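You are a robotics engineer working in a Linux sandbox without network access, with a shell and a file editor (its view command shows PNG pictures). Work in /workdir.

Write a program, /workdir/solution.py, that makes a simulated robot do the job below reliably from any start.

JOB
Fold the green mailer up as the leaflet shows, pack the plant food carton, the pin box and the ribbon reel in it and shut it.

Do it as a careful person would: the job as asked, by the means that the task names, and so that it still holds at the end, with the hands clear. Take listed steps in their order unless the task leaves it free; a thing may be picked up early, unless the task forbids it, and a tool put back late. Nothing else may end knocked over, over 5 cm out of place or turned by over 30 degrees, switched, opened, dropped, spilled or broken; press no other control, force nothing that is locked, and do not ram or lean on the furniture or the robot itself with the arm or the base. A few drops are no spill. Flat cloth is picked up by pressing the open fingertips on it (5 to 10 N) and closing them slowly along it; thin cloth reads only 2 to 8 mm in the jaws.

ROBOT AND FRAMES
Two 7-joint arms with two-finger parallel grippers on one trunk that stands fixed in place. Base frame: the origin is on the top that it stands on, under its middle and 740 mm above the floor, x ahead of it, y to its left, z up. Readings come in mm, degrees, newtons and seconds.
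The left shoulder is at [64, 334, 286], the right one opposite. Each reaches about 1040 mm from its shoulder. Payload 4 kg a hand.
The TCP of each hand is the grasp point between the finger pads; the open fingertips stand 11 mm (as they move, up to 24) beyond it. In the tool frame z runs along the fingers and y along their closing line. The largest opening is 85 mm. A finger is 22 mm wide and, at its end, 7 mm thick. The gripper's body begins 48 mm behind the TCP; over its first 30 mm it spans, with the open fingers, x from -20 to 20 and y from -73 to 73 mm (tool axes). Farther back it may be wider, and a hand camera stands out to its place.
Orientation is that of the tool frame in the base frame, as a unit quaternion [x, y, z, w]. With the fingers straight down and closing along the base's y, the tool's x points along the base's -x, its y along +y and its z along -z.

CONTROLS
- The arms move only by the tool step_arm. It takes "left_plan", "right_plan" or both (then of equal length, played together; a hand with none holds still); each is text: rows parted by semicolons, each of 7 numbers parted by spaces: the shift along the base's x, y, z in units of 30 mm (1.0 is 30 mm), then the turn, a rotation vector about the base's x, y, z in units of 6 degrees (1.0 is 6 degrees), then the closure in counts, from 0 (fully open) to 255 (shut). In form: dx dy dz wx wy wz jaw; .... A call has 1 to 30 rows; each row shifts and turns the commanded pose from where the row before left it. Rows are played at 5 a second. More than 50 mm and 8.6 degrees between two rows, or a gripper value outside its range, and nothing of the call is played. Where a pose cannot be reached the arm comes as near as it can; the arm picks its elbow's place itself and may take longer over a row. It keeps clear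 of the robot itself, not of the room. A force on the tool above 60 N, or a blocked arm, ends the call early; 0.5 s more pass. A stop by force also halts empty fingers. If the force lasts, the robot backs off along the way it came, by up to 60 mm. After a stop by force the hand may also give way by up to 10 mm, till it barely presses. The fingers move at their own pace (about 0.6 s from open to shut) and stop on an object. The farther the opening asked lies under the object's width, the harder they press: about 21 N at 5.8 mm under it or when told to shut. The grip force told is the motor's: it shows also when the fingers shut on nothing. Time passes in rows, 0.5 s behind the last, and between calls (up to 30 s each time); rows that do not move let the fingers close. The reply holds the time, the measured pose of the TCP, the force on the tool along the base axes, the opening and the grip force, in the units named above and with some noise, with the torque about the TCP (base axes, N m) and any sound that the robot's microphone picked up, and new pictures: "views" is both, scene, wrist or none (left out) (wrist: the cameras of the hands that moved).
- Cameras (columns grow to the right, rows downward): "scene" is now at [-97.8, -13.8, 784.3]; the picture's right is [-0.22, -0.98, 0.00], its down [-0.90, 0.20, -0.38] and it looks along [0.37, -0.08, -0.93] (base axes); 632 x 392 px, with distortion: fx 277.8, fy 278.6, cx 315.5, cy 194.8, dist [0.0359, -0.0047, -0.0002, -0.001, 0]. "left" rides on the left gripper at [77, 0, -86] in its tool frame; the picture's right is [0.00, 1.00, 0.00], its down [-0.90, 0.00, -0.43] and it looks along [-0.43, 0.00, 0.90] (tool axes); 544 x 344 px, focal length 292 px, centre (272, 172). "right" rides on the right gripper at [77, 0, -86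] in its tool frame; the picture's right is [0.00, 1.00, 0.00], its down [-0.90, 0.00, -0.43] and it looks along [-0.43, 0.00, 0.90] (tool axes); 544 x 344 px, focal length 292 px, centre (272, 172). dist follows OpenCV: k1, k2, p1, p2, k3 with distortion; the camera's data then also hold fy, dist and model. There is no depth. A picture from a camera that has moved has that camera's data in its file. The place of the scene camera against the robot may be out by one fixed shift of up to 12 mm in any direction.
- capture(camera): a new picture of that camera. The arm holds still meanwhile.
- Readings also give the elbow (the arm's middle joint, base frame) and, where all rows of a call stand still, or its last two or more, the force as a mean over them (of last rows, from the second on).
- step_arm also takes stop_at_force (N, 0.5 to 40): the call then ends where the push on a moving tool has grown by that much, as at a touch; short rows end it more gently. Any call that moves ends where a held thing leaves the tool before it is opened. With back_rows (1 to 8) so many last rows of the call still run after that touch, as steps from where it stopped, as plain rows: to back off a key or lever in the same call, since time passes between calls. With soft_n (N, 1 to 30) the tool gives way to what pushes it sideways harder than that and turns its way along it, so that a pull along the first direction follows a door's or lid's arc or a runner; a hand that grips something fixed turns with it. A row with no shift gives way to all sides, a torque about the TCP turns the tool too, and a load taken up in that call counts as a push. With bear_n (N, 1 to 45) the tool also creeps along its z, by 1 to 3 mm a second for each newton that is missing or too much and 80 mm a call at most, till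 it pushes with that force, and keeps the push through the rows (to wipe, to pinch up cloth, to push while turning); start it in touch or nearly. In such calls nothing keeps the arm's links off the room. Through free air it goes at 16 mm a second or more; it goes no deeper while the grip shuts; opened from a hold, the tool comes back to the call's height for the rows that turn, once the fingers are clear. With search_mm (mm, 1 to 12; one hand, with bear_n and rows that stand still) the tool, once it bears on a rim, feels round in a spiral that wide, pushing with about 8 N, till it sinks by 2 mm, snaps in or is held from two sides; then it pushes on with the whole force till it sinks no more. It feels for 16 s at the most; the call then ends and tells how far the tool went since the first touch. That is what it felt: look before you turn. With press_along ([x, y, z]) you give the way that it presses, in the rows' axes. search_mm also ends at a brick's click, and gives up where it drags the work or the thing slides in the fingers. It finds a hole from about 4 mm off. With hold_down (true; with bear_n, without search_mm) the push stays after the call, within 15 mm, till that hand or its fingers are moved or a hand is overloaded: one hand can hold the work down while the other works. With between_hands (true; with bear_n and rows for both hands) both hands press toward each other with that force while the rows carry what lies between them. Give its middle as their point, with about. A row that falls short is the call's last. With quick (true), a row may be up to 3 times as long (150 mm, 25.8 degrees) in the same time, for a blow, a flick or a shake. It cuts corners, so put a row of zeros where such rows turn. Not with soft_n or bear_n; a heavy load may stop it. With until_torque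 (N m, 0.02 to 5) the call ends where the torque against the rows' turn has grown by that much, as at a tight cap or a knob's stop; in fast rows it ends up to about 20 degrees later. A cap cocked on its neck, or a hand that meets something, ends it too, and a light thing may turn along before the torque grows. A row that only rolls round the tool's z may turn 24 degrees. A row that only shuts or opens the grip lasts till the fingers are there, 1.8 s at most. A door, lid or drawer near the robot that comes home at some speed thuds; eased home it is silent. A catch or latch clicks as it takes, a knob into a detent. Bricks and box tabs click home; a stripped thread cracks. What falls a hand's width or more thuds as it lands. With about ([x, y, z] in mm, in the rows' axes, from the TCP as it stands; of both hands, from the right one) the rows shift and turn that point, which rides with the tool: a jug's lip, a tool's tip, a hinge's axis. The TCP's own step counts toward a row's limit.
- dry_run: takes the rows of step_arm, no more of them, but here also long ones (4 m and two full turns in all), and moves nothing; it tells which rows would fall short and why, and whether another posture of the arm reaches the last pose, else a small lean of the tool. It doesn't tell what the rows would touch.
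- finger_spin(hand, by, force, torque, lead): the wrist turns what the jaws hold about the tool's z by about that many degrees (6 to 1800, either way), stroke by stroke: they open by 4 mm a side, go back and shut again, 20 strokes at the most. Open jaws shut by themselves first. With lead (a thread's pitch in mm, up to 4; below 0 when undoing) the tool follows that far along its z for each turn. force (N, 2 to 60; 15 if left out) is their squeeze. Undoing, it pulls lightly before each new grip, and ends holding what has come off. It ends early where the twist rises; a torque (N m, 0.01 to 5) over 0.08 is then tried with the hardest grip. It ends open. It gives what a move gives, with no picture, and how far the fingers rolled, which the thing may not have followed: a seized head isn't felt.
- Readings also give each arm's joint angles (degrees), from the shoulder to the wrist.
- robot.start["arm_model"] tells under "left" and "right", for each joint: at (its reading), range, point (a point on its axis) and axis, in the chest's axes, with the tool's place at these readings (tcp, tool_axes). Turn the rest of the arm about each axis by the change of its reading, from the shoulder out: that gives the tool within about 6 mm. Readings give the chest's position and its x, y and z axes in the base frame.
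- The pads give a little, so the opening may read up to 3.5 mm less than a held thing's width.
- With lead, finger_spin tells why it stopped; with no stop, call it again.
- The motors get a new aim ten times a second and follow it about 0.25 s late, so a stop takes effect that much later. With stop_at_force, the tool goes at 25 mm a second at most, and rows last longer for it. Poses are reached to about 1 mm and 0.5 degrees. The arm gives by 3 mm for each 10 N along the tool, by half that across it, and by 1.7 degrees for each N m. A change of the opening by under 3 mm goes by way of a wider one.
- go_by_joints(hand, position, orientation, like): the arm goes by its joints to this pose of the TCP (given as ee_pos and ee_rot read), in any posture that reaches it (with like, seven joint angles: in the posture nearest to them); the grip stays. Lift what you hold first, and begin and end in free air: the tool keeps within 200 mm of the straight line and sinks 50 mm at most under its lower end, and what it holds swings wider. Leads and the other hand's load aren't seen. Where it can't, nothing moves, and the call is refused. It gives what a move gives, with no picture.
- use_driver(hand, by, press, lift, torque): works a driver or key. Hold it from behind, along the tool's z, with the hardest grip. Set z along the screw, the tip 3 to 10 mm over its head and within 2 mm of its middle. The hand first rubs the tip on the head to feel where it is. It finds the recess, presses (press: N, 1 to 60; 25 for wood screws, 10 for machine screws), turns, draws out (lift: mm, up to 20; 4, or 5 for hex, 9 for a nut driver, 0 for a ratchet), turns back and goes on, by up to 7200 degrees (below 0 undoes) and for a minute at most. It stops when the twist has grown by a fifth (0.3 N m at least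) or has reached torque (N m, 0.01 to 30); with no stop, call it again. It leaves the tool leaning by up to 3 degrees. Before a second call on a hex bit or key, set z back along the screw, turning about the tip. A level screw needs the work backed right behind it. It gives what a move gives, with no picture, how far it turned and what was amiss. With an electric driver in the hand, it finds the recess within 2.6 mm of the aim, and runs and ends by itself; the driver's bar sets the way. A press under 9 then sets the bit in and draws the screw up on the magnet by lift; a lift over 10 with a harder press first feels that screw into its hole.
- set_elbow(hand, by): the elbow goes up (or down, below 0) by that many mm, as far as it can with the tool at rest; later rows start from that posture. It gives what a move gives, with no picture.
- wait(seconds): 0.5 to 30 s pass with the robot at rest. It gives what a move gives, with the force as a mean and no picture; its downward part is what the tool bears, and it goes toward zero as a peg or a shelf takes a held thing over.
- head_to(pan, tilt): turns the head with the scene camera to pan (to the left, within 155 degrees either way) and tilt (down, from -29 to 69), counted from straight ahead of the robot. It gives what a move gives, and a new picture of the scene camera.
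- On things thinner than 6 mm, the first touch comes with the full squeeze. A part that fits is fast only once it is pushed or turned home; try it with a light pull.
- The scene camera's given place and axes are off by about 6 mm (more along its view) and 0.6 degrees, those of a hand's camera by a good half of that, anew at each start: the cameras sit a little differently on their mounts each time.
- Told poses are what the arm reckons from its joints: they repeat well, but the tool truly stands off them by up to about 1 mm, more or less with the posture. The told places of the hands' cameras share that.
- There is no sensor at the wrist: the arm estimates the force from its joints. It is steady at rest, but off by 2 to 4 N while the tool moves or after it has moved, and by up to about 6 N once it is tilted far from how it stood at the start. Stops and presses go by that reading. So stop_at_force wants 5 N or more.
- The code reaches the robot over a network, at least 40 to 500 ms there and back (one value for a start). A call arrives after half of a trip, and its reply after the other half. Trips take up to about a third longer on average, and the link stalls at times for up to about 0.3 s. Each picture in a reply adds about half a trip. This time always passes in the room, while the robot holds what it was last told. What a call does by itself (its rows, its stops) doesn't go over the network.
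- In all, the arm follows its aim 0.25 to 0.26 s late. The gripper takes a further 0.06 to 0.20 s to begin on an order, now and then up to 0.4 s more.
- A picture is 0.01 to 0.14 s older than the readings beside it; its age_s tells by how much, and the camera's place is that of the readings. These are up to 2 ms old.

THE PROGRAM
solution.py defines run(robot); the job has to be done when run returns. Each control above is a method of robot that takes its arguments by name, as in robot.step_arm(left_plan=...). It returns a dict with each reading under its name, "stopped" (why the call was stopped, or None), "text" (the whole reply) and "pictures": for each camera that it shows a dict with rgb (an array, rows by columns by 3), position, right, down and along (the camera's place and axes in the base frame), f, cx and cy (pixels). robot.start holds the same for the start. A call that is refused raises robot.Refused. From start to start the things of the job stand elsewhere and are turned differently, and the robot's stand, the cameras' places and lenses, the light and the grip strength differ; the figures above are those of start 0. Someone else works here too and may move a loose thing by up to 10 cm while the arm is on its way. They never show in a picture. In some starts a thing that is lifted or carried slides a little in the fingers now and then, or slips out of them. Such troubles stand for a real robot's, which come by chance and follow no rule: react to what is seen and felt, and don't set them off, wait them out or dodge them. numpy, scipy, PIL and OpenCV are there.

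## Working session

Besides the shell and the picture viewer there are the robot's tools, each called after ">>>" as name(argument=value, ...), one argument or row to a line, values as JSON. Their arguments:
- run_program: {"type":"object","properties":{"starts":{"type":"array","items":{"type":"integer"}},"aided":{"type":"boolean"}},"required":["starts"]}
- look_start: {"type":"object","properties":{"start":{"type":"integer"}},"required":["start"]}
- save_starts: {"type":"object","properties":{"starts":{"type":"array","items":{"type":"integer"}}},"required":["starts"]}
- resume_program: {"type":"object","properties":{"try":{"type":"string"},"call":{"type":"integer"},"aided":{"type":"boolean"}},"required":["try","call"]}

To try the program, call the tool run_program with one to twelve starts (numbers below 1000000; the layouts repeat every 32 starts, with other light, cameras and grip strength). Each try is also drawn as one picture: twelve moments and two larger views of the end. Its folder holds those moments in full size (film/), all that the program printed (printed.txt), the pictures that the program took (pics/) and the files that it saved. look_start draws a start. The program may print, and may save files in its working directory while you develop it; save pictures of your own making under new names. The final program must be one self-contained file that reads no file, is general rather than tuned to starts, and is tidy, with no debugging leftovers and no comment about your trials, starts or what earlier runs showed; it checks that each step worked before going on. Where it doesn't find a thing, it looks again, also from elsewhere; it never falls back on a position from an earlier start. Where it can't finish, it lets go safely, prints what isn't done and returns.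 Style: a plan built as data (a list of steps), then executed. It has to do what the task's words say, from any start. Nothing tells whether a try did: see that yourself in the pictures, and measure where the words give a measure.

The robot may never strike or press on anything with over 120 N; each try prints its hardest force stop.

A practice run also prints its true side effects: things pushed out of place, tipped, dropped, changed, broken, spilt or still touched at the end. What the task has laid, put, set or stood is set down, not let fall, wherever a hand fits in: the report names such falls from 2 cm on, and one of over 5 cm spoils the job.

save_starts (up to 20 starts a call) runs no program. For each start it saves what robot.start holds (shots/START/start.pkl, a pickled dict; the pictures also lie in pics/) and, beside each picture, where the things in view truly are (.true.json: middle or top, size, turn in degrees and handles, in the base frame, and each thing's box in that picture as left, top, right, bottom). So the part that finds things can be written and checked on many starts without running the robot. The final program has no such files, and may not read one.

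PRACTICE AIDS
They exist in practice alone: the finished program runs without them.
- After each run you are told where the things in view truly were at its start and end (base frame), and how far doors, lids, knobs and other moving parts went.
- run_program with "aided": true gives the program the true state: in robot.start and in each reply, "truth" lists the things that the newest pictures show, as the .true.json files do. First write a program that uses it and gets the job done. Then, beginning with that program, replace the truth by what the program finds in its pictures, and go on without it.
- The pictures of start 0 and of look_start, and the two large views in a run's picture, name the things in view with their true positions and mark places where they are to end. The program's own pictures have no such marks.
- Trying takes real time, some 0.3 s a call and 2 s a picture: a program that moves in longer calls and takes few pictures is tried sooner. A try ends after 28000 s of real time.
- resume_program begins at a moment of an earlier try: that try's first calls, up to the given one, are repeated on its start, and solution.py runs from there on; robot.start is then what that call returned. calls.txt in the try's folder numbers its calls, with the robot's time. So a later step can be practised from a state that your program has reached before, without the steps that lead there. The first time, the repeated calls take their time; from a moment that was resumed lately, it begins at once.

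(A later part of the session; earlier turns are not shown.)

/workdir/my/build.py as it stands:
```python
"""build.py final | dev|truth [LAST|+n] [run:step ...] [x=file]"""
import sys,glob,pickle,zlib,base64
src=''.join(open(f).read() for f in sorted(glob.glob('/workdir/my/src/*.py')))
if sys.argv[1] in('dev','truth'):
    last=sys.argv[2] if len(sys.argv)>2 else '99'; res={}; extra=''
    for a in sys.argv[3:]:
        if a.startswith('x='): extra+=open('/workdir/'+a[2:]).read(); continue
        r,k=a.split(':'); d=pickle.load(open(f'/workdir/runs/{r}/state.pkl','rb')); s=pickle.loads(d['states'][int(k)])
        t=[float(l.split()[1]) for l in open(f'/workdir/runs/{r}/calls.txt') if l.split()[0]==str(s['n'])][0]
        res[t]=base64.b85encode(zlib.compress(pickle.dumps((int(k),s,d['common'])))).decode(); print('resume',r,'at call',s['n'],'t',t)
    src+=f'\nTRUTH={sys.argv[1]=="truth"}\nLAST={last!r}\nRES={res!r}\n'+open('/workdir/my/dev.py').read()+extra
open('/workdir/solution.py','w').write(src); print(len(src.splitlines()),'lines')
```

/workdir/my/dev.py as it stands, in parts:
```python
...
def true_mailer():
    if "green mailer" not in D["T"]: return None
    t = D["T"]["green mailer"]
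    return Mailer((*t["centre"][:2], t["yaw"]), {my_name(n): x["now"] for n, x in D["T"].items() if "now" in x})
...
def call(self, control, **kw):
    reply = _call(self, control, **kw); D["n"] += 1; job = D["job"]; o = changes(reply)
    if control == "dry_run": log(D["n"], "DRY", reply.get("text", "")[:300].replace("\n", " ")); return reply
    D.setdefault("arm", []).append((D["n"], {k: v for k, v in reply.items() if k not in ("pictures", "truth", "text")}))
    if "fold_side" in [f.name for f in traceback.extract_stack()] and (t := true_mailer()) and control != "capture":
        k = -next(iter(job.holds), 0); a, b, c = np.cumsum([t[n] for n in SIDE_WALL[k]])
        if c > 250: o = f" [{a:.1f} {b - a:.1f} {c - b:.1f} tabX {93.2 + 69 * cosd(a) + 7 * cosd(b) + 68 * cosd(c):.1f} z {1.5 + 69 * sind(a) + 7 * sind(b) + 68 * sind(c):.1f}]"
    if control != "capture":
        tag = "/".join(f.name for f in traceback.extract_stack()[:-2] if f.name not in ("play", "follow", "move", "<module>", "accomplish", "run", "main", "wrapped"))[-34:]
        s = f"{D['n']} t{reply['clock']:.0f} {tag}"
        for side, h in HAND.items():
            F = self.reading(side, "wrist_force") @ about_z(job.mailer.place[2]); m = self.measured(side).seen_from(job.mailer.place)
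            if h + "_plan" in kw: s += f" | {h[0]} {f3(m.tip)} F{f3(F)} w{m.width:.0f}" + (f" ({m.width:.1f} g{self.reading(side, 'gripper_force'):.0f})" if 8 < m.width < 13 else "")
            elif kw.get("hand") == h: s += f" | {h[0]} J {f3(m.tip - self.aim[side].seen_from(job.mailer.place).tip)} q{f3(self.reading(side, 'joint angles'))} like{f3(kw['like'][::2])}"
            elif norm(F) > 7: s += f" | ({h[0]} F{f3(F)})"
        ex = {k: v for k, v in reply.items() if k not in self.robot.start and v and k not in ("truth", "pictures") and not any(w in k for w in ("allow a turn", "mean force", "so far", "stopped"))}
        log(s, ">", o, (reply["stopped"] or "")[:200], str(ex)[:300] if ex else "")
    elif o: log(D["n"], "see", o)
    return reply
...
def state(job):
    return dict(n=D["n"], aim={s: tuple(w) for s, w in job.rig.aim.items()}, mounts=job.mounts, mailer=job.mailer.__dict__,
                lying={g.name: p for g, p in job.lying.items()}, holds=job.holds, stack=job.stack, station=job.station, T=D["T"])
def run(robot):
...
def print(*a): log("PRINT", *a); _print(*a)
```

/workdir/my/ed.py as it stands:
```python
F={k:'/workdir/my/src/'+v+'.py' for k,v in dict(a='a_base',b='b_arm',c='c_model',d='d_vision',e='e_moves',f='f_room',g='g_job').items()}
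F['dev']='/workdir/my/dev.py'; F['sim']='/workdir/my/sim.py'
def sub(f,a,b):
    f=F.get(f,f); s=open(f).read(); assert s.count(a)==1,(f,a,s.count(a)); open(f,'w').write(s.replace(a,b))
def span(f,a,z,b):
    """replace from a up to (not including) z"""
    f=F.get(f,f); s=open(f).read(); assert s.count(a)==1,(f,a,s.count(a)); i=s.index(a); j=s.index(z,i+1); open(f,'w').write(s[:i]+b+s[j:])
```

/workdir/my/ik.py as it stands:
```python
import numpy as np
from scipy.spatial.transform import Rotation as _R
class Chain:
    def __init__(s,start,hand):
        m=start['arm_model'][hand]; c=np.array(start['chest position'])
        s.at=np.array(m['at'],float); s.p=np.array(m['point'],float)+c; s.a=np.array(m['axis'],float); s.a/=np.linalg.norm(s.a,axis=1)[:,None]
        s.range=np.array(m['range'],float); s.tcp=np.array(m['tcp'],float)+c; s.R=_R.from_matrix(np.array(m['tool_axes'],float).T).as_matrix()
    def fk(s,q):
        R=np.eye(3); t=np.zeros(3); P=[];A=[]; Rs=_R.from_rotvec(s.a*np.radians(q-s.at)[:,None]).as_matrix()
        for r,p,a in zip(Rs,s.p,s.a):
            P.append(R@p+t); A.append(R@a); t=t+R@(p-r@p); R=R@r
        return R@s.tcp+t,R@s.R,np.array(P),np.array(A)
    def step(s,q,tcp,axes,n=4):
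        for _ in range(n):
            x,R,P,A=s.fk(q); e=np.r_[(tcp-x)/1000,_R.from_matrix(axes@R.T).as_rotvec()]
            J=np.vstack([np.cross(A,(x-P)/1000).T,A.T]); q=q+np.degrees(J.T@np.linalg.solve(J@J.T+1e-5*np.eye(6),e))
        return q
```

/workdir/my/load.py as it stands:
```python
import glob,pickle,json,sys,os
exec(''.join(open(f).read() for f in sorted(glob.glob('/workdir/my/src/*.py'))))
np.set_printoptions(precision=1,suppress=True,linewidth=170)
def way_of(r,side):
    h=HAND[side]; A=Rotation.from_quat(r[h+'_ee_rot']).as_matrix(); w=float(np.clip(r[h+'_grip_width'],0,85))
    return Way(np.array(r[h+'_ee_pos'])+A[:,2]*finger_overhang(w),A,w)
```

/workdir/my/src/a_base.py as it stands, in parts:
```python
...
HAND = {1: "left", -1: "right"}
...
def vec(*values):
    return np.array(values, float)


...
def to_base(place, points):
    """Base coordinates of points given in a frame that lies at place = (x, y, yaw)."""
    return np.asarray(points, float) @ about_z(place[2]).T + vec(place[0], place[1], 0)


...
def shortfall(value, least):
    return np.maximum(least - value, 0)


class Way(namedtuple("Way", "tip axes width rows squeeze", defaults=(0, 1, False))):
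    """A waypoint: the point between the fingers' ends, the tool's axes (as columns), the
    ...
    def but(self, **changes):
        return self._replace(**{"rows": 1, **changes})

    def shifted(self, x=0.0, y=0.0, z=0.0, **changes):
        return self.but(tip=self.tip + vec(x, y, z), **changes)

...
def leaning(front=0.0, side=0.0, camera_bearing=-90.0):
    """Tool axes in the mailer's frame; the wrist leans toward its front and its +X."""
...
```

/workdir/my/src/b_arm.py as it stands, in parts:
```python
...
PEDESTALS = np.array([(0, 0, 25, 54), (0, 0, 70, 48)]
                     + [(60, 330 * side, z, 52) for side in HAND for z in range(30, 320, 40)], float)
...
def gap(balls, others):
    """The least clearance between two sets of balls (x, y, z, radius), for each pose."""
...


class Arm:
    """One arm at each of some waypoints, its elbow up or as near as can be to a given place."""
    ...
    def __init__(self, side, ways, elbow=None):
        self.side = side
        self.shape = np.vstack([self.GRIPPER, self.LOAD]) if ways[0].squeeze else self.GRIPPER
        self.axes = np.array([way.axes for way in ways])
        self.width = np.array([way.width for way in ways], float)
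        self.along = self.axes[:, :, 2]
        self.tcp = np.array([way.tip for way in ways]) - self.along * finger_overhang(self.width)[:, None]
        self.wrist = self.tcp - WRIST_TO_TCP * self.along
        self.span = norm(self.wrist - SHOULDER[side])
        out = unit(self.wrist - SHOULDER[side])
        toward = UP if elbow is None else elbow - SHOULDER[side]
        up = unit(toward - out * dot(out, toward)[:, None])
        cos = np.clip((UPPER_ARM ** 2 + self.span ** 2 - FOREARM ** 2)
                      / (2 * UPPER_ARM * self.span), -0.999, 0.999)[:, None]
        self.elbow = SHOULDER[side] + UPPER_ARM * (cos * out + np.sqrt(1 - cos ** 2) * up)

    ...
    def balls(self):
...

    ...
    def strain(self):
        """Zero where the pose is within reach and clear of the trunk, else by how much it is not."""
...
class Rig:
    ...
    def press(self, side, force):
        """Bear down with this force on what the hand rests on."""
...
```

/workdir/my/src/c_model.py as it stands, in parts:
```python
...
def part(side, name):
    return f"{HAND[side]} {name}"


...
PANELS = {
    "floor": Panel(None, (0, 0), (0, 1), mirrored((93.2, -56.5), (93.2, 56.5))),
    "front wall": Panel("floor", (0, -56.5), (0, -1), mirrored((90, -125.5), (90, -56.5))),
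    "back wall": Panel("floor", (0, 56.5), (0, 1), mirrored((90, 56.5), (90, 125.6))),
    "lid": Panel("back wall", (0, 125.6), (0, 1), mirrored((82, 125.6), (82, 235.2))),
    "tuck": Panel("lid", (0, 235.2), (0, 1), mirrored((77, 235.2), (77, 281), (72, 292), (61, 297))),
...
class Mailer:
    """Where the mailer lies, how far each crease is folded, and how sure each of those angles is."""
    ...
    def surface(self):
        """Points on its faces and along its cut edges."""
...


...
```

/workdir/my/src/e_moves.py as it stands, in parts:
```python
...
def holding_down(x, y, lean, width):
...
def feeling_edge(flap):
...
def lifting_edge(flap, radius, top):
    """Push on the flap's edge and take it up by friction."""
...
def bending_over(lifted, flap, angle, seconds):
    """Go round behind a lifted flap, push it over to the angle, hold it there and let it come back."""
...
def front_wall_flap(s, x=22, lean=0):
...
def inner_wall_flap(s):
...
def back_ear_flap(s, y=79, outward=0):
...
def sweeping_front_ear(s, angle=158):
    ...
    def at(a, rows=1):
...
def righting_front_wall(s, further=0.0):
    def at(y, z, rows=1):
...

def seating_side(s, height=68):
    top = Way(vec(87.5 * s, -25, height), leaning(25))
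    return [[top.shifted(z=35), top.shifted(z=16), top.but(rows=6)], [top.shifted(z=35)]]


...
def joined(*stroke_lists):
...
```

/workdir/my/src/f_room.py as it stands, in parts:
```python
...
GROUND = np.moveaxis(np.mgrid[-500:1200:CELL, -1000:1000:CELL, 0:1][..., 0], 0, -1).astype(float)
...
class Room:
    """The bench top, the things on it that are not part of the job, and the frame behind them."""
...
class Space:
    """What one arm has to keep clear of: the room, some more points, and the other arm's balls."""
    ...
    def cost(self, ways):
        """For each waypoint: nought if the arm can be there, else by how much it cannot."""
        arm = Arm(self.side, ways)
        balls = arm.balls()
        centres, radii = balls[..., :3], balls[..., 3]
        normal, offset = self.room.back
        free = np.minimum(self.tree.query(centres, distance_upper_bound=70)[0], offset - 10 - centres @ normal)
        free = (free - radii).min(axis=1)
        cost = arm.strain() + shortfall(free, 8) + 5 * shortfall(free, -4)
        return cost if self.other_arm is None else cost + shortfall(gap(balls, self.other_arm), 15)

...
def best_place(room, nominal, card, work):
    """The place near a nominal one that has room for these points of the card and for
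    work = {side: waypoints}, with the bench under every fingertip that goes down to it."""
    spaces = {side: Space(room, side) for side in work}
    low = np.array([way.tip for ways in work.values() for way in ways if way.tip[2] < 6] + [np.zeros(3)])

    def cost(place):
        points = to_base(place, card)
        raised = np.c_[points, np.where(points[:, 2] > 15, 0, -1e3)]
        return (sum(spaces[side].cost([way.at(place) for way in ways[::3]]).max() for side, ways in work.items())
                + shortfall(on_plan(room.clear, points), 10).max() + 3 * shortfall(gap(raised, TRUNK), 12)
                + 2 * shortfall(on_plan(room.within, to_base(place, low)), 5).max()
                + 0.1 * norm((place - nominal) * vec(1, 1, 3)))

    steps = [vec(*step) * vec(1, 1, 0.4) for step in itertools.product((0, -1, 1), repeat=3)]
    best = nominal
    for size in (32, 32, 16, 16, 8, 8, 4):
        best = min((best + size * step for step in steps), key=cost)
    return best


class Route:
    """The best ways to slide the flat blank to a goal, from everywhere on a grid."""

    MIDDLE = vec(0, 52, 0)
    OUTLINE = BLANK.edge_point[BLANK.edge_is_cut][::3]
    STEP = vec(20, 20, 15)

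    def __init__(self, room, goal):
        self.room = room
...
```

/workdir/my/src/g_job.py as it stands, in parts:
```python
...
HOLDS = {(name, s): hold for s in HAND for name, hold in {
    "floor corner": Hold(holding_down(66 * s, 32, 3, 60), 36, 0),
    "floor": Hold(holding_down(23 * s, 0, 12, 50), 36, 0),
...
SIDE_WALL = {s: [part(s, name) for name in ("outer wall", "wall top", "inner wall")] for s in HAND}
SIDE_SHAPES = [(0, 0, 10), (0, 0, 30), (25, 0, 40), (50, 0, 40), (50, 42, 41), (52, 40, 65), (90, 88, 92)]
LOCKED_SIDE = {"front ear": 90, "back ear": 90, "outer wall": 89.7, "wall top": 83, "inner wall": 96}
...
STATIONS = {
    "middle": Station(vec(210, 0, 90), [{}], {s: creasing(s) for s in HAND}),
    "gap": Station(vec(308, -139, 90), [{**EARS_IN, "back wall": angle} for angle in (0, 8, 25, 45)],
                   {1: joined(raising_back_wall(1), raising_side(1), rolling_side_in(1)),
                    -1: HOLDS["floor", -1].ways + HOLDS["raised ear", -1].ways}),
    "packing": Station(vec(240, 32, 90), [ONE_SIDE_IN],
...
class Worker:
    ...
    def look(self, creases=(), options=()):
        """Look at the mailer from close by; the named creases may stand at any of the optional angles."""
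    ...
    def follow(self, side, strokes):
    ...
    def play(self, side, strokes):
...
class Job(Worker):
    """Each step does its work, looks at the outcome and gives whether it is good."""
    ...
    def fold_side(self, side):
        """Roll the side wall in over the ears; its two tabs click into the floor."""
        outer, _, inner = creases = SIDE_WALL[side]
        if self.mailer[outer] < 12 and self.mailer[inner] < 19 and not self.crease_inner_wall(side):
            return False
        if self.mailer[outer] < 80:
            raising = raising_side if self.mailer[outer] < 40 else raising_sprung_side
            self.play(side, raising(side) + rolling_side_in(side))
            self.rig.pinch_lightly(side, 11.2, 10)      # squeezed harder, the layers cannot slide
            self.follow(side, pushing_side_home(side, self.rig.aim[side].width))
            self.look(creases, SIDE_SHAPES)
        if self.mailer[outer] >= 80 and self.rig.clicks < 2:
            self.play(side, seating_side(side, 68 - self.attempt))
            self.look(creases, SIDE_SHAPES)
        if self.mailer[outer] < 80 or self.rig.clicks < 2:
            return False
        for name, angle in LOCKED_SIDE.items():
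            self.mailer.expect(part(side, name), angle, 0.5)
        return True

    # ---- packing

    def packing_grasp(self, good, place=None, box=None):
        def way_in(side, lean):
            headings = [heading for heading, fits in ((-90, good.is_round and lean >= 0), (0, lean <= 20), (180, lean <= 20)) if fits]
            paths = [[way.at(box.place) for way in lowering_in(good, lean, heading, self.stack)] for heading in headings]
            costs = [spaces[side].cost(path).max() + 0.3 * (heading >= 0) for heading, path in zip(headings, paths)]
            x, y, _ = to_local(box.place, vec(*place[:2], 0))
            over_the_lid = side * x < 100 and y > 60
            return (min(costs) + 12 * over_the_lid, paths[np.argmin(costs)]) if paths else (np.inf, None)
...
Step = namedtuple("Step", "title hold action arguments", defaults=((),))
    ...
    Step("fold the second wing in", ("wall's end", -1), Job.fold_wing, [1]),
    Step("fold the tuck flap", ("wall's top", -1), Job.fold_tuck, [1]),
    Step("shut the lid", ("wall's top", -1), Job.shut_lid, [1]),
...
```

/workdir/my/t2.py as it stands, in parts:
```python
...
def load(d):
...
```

View /tmp/s.png

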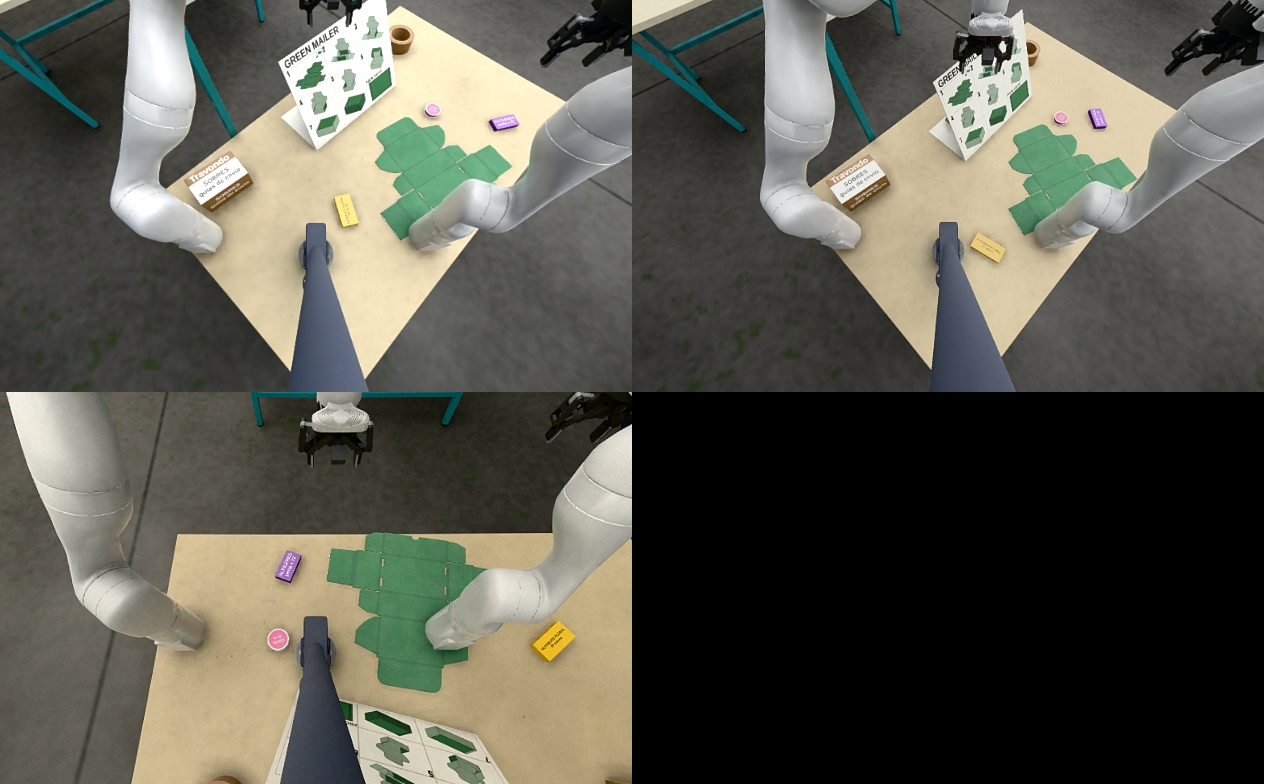

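```bash
cd /workdir && cat > my/t9.py <<'E'
"""station costs with the rooms of real runs: t9.py run..."""
import sys,pickle; A=sys.argv[1:]
exec(open('/workdir/my/load.py').read())
for r in A:
    S=pickle.load(open(f'/workdir/runs/{r}/state.pkl','rb')); room=Room.__new__(Room); room.__dict__,old,_=S['common']
    for name,st in STATIONS.items():
        card=np.vstack([Mailer(folds=f).surface() for f in st.shapes]); p=best_place(room,st.nominal,card,st.work)
        o=f"{r} {name} old {old[name].round()} new {p.round()}"
        for side,ways in st.work.items():
            W=[w.at(p) for w in ways]; a=Arm(side,W); s=a.strain(); sp=Space(room,side); b=a.balls()
            fr=(sp.tree.query(b[...,:3],distance_upper_bound=99)[0]-b[...,3]).min(1); bk=(room.back[1]-b[...,:3]@room.back[0]-b[...,3]).min(1)
            o+=f" | {HAND[side][0]} strain {s.max():.0f}@{ways[s.argmax()].tip.round()} span {a.span.min():.0f} free {fr.min():.0f}@{ways[fr.argmin()].tip.round()} back {bk.min():.0f}"
        print(o)
E
grep -c "go_by_joints" my/sim.py; OMP_NUM_THREADS=1 python3 my/t9.py 049_start26 049_start21 044_start26
```

```text
1
049_start26 middle old [194. -80. 100.] new [222. -80.  82.] | l strain 0@[249.   0. 104.] span 364 free 6@[ 131. -122.   22.] back 79 | r strain 26@[-66.  32.  -4.] span 232 free -9@[ -22. -142.   -2.] back 254
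049_start26 gap old [ 292. -123.  101.] new [ 292. -123.  101.] | l strain 0@[ 90. 142.  94.] span 259 free -13@[246.   8.  12.] back 42 | r strain 0@[-23.   0. 112.] span 348 free 11@[-23.   0.  -3.] back 280
049_start26 packing old [236.  32.  90.] new [240.  32.  90.] | l strain 0@[169.  76. 122.] span 341 free 40@[169.  76. 122.] back 37 | r strain 0@[-246.    8.  103.] span 276 free 11@[-90.   8.  21.] back 187
049_start21 middle old [206. -68. 103.] new [230. -68.  85.] | l strain 0@[249.   0. 104.] span 351 free -7@[249.   0.  16.] back 68 | r strain 9@[-66.  32.  -4.] span 251 free 30@[ -22. -142.   -2.] back 231
049_start21 gap old [ 292. -127.  103.] new [ 288. -119.   98.] | l strain 0@[ 90. 142.  94.] span 276 free -8@[246.   8.  12.] back 30 | r strain 0@[-23.   0. 112.] span 340 free 71@[-23.   0.  -3.] back 282
049_start21 packing old [240.  32.  90.] new [240.  32.  90.] | l strain 0@[169.  76. 122.] span 341 free 40@[169.  76. 122.] back 37 | r strain 0@[-246.    8.  103.] span 276 free 49@[-83.   8.  24.] back 187
044_start26 middle old [174. -40.  92.] new [222. -80.  82.] | l strain 0@[249.   0. 104.] span 364 free 5@[249.   0.  16.] back 79 | r strain 26@[-66.  32.  -4.] span 232 free -9@[ -22. -142.   -2.] back 254
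044_start26 gap old [ 288. -123.  103.] new [ 292. -123.  101.] | l strain 0@[ 90. 142.  94.] span 259 free -13@[246.   8.  12.] back 42 | r strain 0@[-23.   0. 112.] span 348 free 11@[-23.   0.  -3.] back 280
044_start26 packing old [232.  36.  88.] new [240.  32.  90.] | l strain 0@[169.  76. 122.] span 341 free 40@[169.  76. 122.] back 37 | r strain 0@[-246.    8.  103.] span 276 free 11@[-90.   8.  21.] back 187
```

```bash
cd /workdir && cat > /tmp/p.py <<'E'
import sys,pickle,json
exec(open('/workdir/my/load.py').read())
ims=[]
for r in ('049_start26','049_start21'):
    S=pickle.load(open(f'/workdir/runs/{r}/state.pkl','rb')); room=Room.__new__(Room); room.__dict__,old,_=S['common']
    T=pickle.loads(S['states'][max(S['states'])])['T']
    print({k:v for k,v in T.items() if 'leaf' in k})
    im=np.full((800,900,3),255,np.uint8); px=lambda P:np.int32(np.stack([450-P[...,1],700-P[...,0]],-1))
    for p in GROUND[room.within>0]: cv2.circle(im,tuple(px(p).tolist()),5,(200,220,235),-1)
    for p in room.points: cv2.circle(im,tuple(px(p).tolist()),5,(int(220-p[2]*0.8),)*3,-1)
    for n,c in (('middle',(0,140,0)),('gap',(200,0,0))):
        for pn in PANELS.values(): cv2.polylines(im,[px(to_base(old[n],np.c_[np.array(pn.outline),np.zeros(len(pn.outline))]))],True,c,1)
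    for b in PEDESTALS: cv2.circle(im,tuple(px(b).tolist()),int(b[3]),(0,0,0),1)
    for k,v in T.items():
        if 'leaf' in k:
            s=v['size']; cv2.polylines(im,[px(to_base(vec(*v['centre'][:2],v['yaw']),np.array([(a*s[0]/2,b*s[1]/2,0) for a,b in((1,1),(1,-1),(-1,-1),(-1,1))])))],True,(0,0,255),1)
    ims.append(im[100:,150:])
cv2.imwrite('/tmp/plan.png',np.hstack(ims))
E
python3 /tmp/p.py; ls runs/049_start26/pics | grep scene.png | head -30 | tr '\n' ' '
```

```text
{'leaflet': {'name': 'leaflet', 'centre': [589.0, -72.0, 133.0], 'size': [420.0, 193.0, 265.0], 'yaw': -61.0, 'tilt': 0, 'foot_top_z': [0.0, 265.0]}}
{'leaflet': {'name': 'leaflet', 'centre': [600.0, -73.0, 133.0], 'size': [420.0, 193.0, 265.0], 'yaw': -56.0, 'tilt': 0, 'foot_top_z': [0.0, 265.0]}}
000_scene.png 001_scene.png 005_scene.png 008_scene.png 028_scene.png 032_scene.png 039_scene.png 045_scene.png 050_scene.png 055_scene.png 062_scene.png 066_scene.png 068_scene.png 072_scene.png 091_scene.png 100_scene.png 109_scene.png 120_scene.png 126_scene.png 141_scene.png 148_scene.png 156_scene.png 167_scene.png 173_scene.png 185_scene.png 197_scene.png 207_scene.png 214_scene.png 226_scene.png 
```

View /tmp/plan.png

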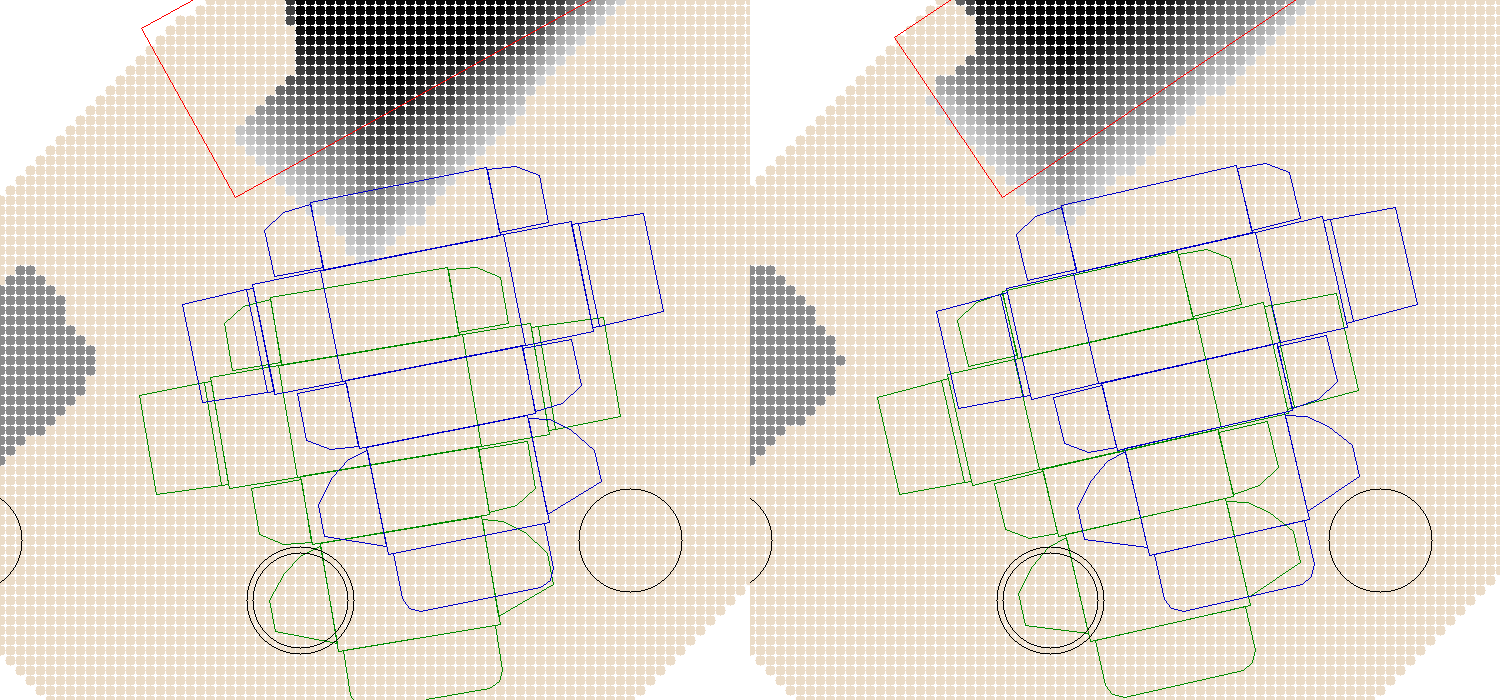

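```bash
cd /workdir && cat > /tmp/p.py <<'E'
exec(open('/workdir/my/load.py').read())
for place in (vec(210,0,90),vec(194,-80,100),vec(222,-80,82)):
  for s in (1,-1):
    wall, ear, front = inner_wall_flap(s), back_ear_flap(s), front_wall_flap(s)
    jobs={'ear':joined(sweeping_front_ear(s)),'right':joined(righting_front_wall(s)),'wall':feeling_edge(wall)+lifting_edge(wall,62,70),'bear':joined(bending_over(ear, back_ear_flap(s, 68, 8), 162, 1))}
    if s<0: jobs['fw']=feeling_edge(front)+lifting_edge(front,61,62)+joined(bending_over(front, front_wall_flap(s, 72, 15), 153, 1))
    for lean in (3,6,9):
        h=holding_down(-66*s,32,lean,60)[-1].at(place); H=Arm(-s,[h])
        m=Mailer(place,{'front wall':88,part(-s,'front ear'):90,part(-s,'back ear'):90}).surface(); m=m[m[:,2]>10]
        print(place,'worker',s,'lean',lean,'span',H.span.round(),'strain',H.strain().round(),'card',gap(H.balls(),np.c_[m,np.zeros(len(m))]).round(),{k:round(gap(Arm(s,[w.at(place) for w in W]).balls(),H.balls()).min()) for k,W in jobs.items()})
E
python3 /tmp/p.py
```

```text
[210.   0.  90.] worker 1 lean 3 span [299.] strain [0.] card [15.] {'ear': 33, 'right': 47, 'wall': 145, 'bear': 4}
[210.   0.  90.] worker 1 lean 6 span [307.] strain [0.] card [10.] {'ear': 28, 'right': 41, 'wall': 144, 'bear': 5}
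[210.   0.  90.] worker 1 lean 9 span [316.] strain [0.] card [5.] {'ear': 24, 'right': 36, 'wall': 142, 'bear': 6}
[210.   0.  90.] worker -1 lean 3 span [299.] strain [0.] card [15.] {'ear': 33, 'right': 47, 'wall': 145, 'bear': 4, 'fw': 23}
[210.   0.  90.] worker -1 lean 6 span [307.] strain [0.] card [10.] {'ear': 28, 'right': 41, 'wall': 144, 'bear': 5, 'fw': 16}
[210.   0.  90.] worker -1 lean 9 span [316.] strain [0.] card [5.] {'ear': 24, 'right': 36, 'wall': 142, 'bear': 6, 'fw': 6}
[194. -80. 100.] worker 1 lean 3 span [228.] strain [35.] card [15.] {'ear': 33, 'right': 47, 'wall': 145, 'bear': 4}
[194. -80. 100.] worker 1 lean 6 span [240.] strain [18.] card [10.] {'ear': 28, 'right': 41, 'wall': 144, 'bear': 5}
[194. -80. 100.] worker 1 lean 9 span [253.] strain [2.] card [5.] {'ear': 24, 'right': 36, 'wall': 142, 'bear': 6}
[194. -80. 100.] worker -1 lean 3 span [366.] strain [0.] card [15.] {'ear': 33, 'right': 47, 'wall': 145, 'bear': 4, 'fw': 23}
[194. -80. 100.] worker -1 lean 6 span [368.] strain [0.] card [10.] {'ear': 28, 'right': 41, 'wall': 144, 'bear': 5, 'fw': 16}
[194. -80. 100.] worker -1 lean 9 span [372.] strain [0.] card [5.] {'ear': 24, 'right': 36, 'wall': 142, 'bear': 6, 'fw': 6}
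[222. -80.  82.] worker 1 lean 3 span [235.] strain [26.] card [15.] {'ear': 33, 'right': 47, 'wall': 145, 'bear': 4}
[222. -80.  82.] worker 1 lean 6 span [244.] strain [14.] card [10.] {'ear': 28, 'right': 41, 'wall': 144, 'bear': 5}
[222. -80.  82.] worker 1 lean 9 span [253.] strain [2.] card [5.] {'ear': 24, 'right': 36, 'wall': 142, 'bear': 6}
[222. -80.  82.] worker -1 lean 3 span [379.] strain [0.] card [15.] {'ear': 33, 'right': 47, 'wall': 145, 'bear': 4, 'fw': 23}
[222. -80.  82.] worker -1 lean 6 span [388.] strain [0.] card [10.] {'ear': 28, 'right': 41, 'wall': 144, 'bear': 5, 'fw': 16}
[222. -80.  82.] worker -1 lean 9 span [398.] strain [0.] card [5.] {'ear': 24, 'right': 36, 'wall': 142, 'bear': 6, 'fw': 6}
```

```bash
cd /workdir && python3 - <<'E'
import sys; sys.path.insert(0,'/workdir/my')
from ed import *
sub('g','holding_down(66 * s, 32, 3, 60)','holding_down(66 * s, 32, 3 if s > 0 else 8, 60)')
sub('f',"""        free = (free - radii).min(axis=1)
        cost = arm.strain() + shortfall(free, 8) + 5 * shortfall(free, -4)
""","""        cost = sum(amiss + 5 * shortfall(12, amiss) for amiss in (arm.strain(), shortfall(free - radii, 8).max(axis=1)))
""")
sub('f',"for way in ways[::3]]","for way in ways]")
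sub('e','''def seating_side(s, height=68):
    top = Way(vec(87.5 * s, -25, height), leaning(25))
    return [[top.shifted(z=35), top.shifted(z=16), top.but(rows=6)], [top.shifted(z=35)]]''',
'''def seating_side(s):
    top = Way(vec(87.5 * s, -20, 68), leaning(22))
    return [[top.shifted(z=35), top.shifted(z=16), top.but(rows=5)], [top.shifted(z=12, rows=2), top.shifted(z=35)]]''')
span('g',"        if self.mailer[outer] >= 80 and self.rig.clicks < 2:","        for name, angle in LOCKED_SIDE.items():",
'''        if self.mailer[outer] < 80 or not self.seat_sides(side) or self.rig.clicks < 2:
            return False
''')
sub('g','''    # ---- packing
''','''    def seat_sides(self, *sides):
        """Press on the top of rolled side walls, which pushes their tabs right home."""
        for side in sides:
            down, up = seating_side(side)
            self.play(side, [down])
            self.rig.press(side, 40)
            self.follow(side, [up])
            self.look(SIDE_WALL[side], SIDE_SHAPES)
        return all(self.mailer[SIDE_WALL[side][0]] >= 80 for side in sides)

    # ---- packing
''')
sub('g','''    Step("fold the tuck flap"''','''    Step("press the side walls home", None, Job.seat_sides, [1, -1]),
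    Step("fold the tuck flap"''')
sub('dev','''    if "fold_side" in [f.name for f in traceback.extract_stack()] and (t := true_mailer()) and control != "capture":
        k = -next(iter(job.holds), 0); a''','''    if {"fold_side", "seat_sides"} & {f.name for f in traceback.extract_stack()} and (t := true_mailer()) and control != "capture":
        k = 1 if "left_plan" in kw else -1; a''')
E
sed -n '/def fold_side/,/# ---- packing/p' my/src/g_job.py; time OMP_NUM_THREADS=1 python3 my/t9.py 049_start26 049_start21 049_start0 049_start4
```

```text
    def fold_side(self, side):
        """Roll the side wall in over the ears; its two tabs click into the floor."""
        outer, _, inner = creases = SIDE_WALL[side]
        if self.mailer[outer] < 12 and self.mailer[inner] < 19 and not self.crease_inner_wall(side):
            return False
        if self.mailer[outer] < 80:
            raising = raising_side if self.mailer[outer] < 40 else raising_sprung_side
            self.play(side, raising(side) + rolling_side_in(side))
            self.rig.pinch_lightly(side, 11.2, 10)      # squeezed harder, the layers cannot slide
            self.follow(side, pushing_side_home(side, self.rig.aim[side].width))
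            self.look(creases, SIDE_SHAPES)
        if self.mailer[outer] < 80 or not self.seat_sides(side) or self.rig.clicks < 2:
            return False
        for name, angle in LOCKED_SIDE.items():
            self.mailer.expect(part(side, name), angle, 0.5)
        return True

    def seat_sides(self, *sides):
        """Press on the top of rolled side walls, which pushes their tabs right home."""
        for side in sides:
            down, up = seating_side(side)
            self.play(side, [down])
            self.rig.press(side, 40)
            self.follow(side, [up])
            self.look(SIDE_WALL[side], SIDE_SHAPES)
        return all(self.mailer[SIDE_WALL[side][0]] >= 80 for side in sides)

    # ---- packing
049_start26 middle old [194. -80. 100.] new [222. -68.  82.] | l strain 0@[249.   0. 104.] span 356 free -3@[249.   0.  16.] back 71 | r strain 20@[-156.   73.   11.] span 235 free -14@[ -22. -142.   -2.] back 246
049_start26 gap old [ 292. -123.  101.] new [ 288. -119.   95.] | l strain 0@[ 90. 142.  94.] span 298 free 2@[83.  8. 24.] back 16 | r strain 0@[-23.   0. 112.] span 335 free 19@[-23.   0.  -3.] back 286
049_start26 packing old [236.  32.  90.] new [240.  32.  90.] | l strain 0@[169.  76. 122.] span 341 free 40@[169.  76. 122.] back 37 | r strain 0@[-246.    8.  103.] span 276 free 11@[-90.   8.  21.] back 187
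049_start21 middle old [206. -68. 103.] new [246. -16.  77.] | l strain 0@[249.   0. 104.] span 337 free -4@[ 131. -122.   22.] back 14 | r strain 0@[-249.    0.  104.] span 256 free 8@[ -22. -142.   -2.] back 206
049_start21 gap old [ 292. -127.  103.] new [ 308. -147.   96.] | l strain 0@[ 90. 142.  94.] span 313 free 8@[90.  8. 21.] back 28 | r strain 0@[-23.   0. 112.] span 347 free 72@[-23.   0.  -3.] back 290
049_start21 packing old [240.  32.  90.] new [240.  32.  90.] | l strain 0@[169.  76. 122.] span 341 free 40@[169.  76. 122.] back 37 | r strain 0@[-246.    8.  103.] span 276 free 49@[-83.   8.  24.] back 187
049_start0 middle old [210.   0.  90.] new [210.   0.  90.] | l strain 0@[249.   0. 104.] span 279 free inf@[249.   0. 104.] back 402 | r strain 0@[-249.    0.  104.] span 279 free inf@[-249.    0.  104.] back 402
049_start0 gap old [ 308. -139.   90.] new [ 308. -139.   90.] | l strain 0@[ 90. 142.  94.] span 355 free inf@[ 90. 142.  94.] back 402 | r strain 0@[-23.   0. 112.] span 337 free inf@[-23.   0. 112.] back 402
049_start0 packing old [240.  32.  90.] new [240.  32.  90.] | l strain 0@[169.  76. 122.] span 341 free inf@[169.  76. 122.] back 401 | r strain 0@[-246.    8.  103.] span 276 free inf@[-246.    8.  103.] back 402
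049_start4 middle old [210.   0.  90.] new [210.   0.  90.] | l strain 0@[249.   0. 104.] span 279 free 63@[ 131. -122.   22.] back 240 | r strain 0@[-249.    0.  104.] span 279 free inf@[-249.    0.  104.] back 200
049_start4 gap old [ 308. -139.   90.] new [ 308. -139.   90.] | l strain 0@[ 90. 142.  94.] span 355 free 58@[229.   8.  10.] back 185 | r strain 0@[-23.   0. 112.] span 337 free inf@[-23.   0. 112.] back 237
049_start4 packing old [240.  32.  90.] new [240.  32.  90.] | l strain 0@[169.  76. 122.] span 341 free inf@[169.  76. 122.] back 201 | r strain 0@[-246.    8.  103.] span 276 free inf@[-246.    8.  103.] back 213
real	0m29.748s
user	0m27.446s
sys	0m1.465s
```

```bash
cd /workdir && python3 - <<'E'
import sys; sys.path.insert(0,'/workdir/my')
from ed import *
span('f',"    steps = [vec(*step) * vec(1, 1, 0.4) for step","class Route:",'''    def improved(place):
        steps = [vec(*step) * vec(1, 1, 0.4) for step in itertools.product((0, -1, 1), repeat=3)]
        for size in (32, 32, 16, 16, 8, 8, 4):
            place = min((place + size * step for step in steps), key=cost)
        return place

    best = improved(nominal) if cost(nominal) else nominal
    if cost(best) > 20:
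        best = min(best, *(improved(nominal + vec(0, 0, yaw)) for yaw in (-22, 22)), key=cost)
    return best


''')
E
time OMP_NUM_THREADS=1 python3 my/t9.py 049_start26 049_start21
```

```text
049_start26 middle old [194. -80. 100.] new [178. -76.  97.] | l strain 0@[249.   0. 104.] span 259 free -0@[249.   0.  16.] back 129 | r strain 18@[-66.  32.  -3.] span 239 free -9@[ -71. -145.   10.] back 246
049_start26 gap old [ 292. -123.  101.] new [ 296. -119.   96.] | l strain 0@[ 90. 142.  94.] span 298 free 3@[83.  8. 24.] back 15 | r strain 0@[-23.   0. 112.] span 344 free 12@[-23.   0.  -3.] back 279
049_start26 packing old [236.  32.  90.] new [240.  32.  90.] | l strain 0@[169.  76. 122.] span 341 free 40@[169.  76. 122.] back 37 | r strain 0@[-246.    8.  103.] span 276 free 11@[-90.   8.  21.] back 187
049_start21 middle old [206. -68. 103.] new [230. -84.  86.] | l strain 0@[249.   0. 104.] span 356 free 1@[249.   0.  16.] back 81 | r strain 0@[-249.    0.  104.] span 256 free 34@[ -22. -142.   -2.] back 240
049_start21 gap old [ 292. -127.  103.] new [ 308. -147.   96.] | l strain 0@[ 90. 142.  94.] span 313 free 8@[90.  8. 21.] back 28 | r strain 0@[-23.   0. 112.] span 347 free 72@[-23.   0.  -3.] back 290
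049_start21 packing old [240.  32.  90.] new [240.  32.  90.] | l strain 0@[169.  76. 122.] span 341 free 40@[169.  76. 122.] back 37 | r strain 0@[-246.    8.  103.] span 276 free 49@[-83.   8.  24.] back 187
real	0m31.343s
user	0m27.349s
sys	0m2.621s
```

```bash
cd /workdir && python3 - <<'E'
import sys; sys.path.insert(0,'/workdir/my')
from ed import *
sub('f',"""        cost = sum(amiss + 5 * shortfall(12, amiss) for amiss in (arm.strain(), shortfall(free - radii, 8).max(axis=1)))
""","""        strain, free = arm.strain(), (free - radii).min(axis=1)
        cost = strain + 10 * shortfall(8, strain) + shortfall(free, 8) + 4 * shortfall(free, -4)
""")
E
OMP_NUM_THREADS=1 python3 my/t9.py 049_start26 049_start21; export OMP_NUM_THREADS=1; (python3 my/sim.py 9 21 > /tmp/a.txt 2>&1 & python3 my/sim.py 23 26 > /tmp/b.txt 2>&1; wait); cat /tmp/a.txt /tmp/b.txt
```

```text
049_start26 middle old [194. -80. 100.] new [226. -92.  85.] | l strain 0@[249.   0. 104.] span 364 free 6@[ 131. -122.   22.] back 88 | r strain 10@[-156.   73.   11.] span 245 free -10@[ -22. -142.   -2.] back 252
049_start26 gap old [ 292. -123.  101.] new [ 296. -119.   96.] | l strain 0@[ 90. 142.  94.] span 298 free 3@[83.  8. 24.] back 15 | r strain 0@[-23.   0. 112.] span 344 free 12@[-23.   0.  -3.] back 279
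049_start26 packing old [236.  32.  90.] new [240.  32.  90.] | l strain 0@[169.  76. 122.] span 341 free 40@[169.  76. 122.] back 37 | r strain 0@[-246.    8.  103.] span 276 free 11@[-90.   8.  21.] back 187
049_start21 middle old [206. -68. 103.] new [234. -84.  87.] | l strain 0@[249.   0. 104.] span 357 free 2@[ 131. -122.   22.] back 79 | r strain 0@[-249.    0.  104.] span 260 free 30@[ -22. -142.   -2.] back 236
049_start21 gap old [ 292. -127.  103.] new [ 308. -147.   96.] | l strain 0@[ 90. 142.  94.] span 313 free 8@[90.  8. 21.] back 28 | r strain 0@[-23.   0. 112.] span 347 free 72@[-23.   0.  -3.] back 290
049_start21 packing old [240.  32.  90.] new [240.  32.  90.] | l strain 0@[169.  76. 122.] span 341 free 40@[169.  76. 122.] back 37 | r strain 0@[-246.    8.  103.] span 276 free 49@[-83.   8.  24.] back 187
9 step 24 calls 389 J 27 t 665 cpu 25 parks 3 {'1strain': 4}
21 step 24 calls 378 J 19 t 672 cpu 33 parks 1 {'1elbow': 7, '2strain': 6, '7room': 6}
23 step 24 calls 382 J 31 t 668 cpu 49 parks 2 {'1room': 78, '1roomT': 68}
26 step 24 calls 400 J 27 t 707 cpu 45 parks 2 {'3room': 24}
```

```bash
cd /workdir && python3 my/build.py dev && (OMP_NUM_THREADS=1 nohup python3 my/sim.py 0 1 2 3 4 5 6 7 8 10 11 12 13 14 15 16 17 18 19 20 22 24 25 27 28 29 30 31 > /tmp/all.txt 2>&1 &) ; sleep 2; echo ok
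```

```text
2084 lines
ok
```

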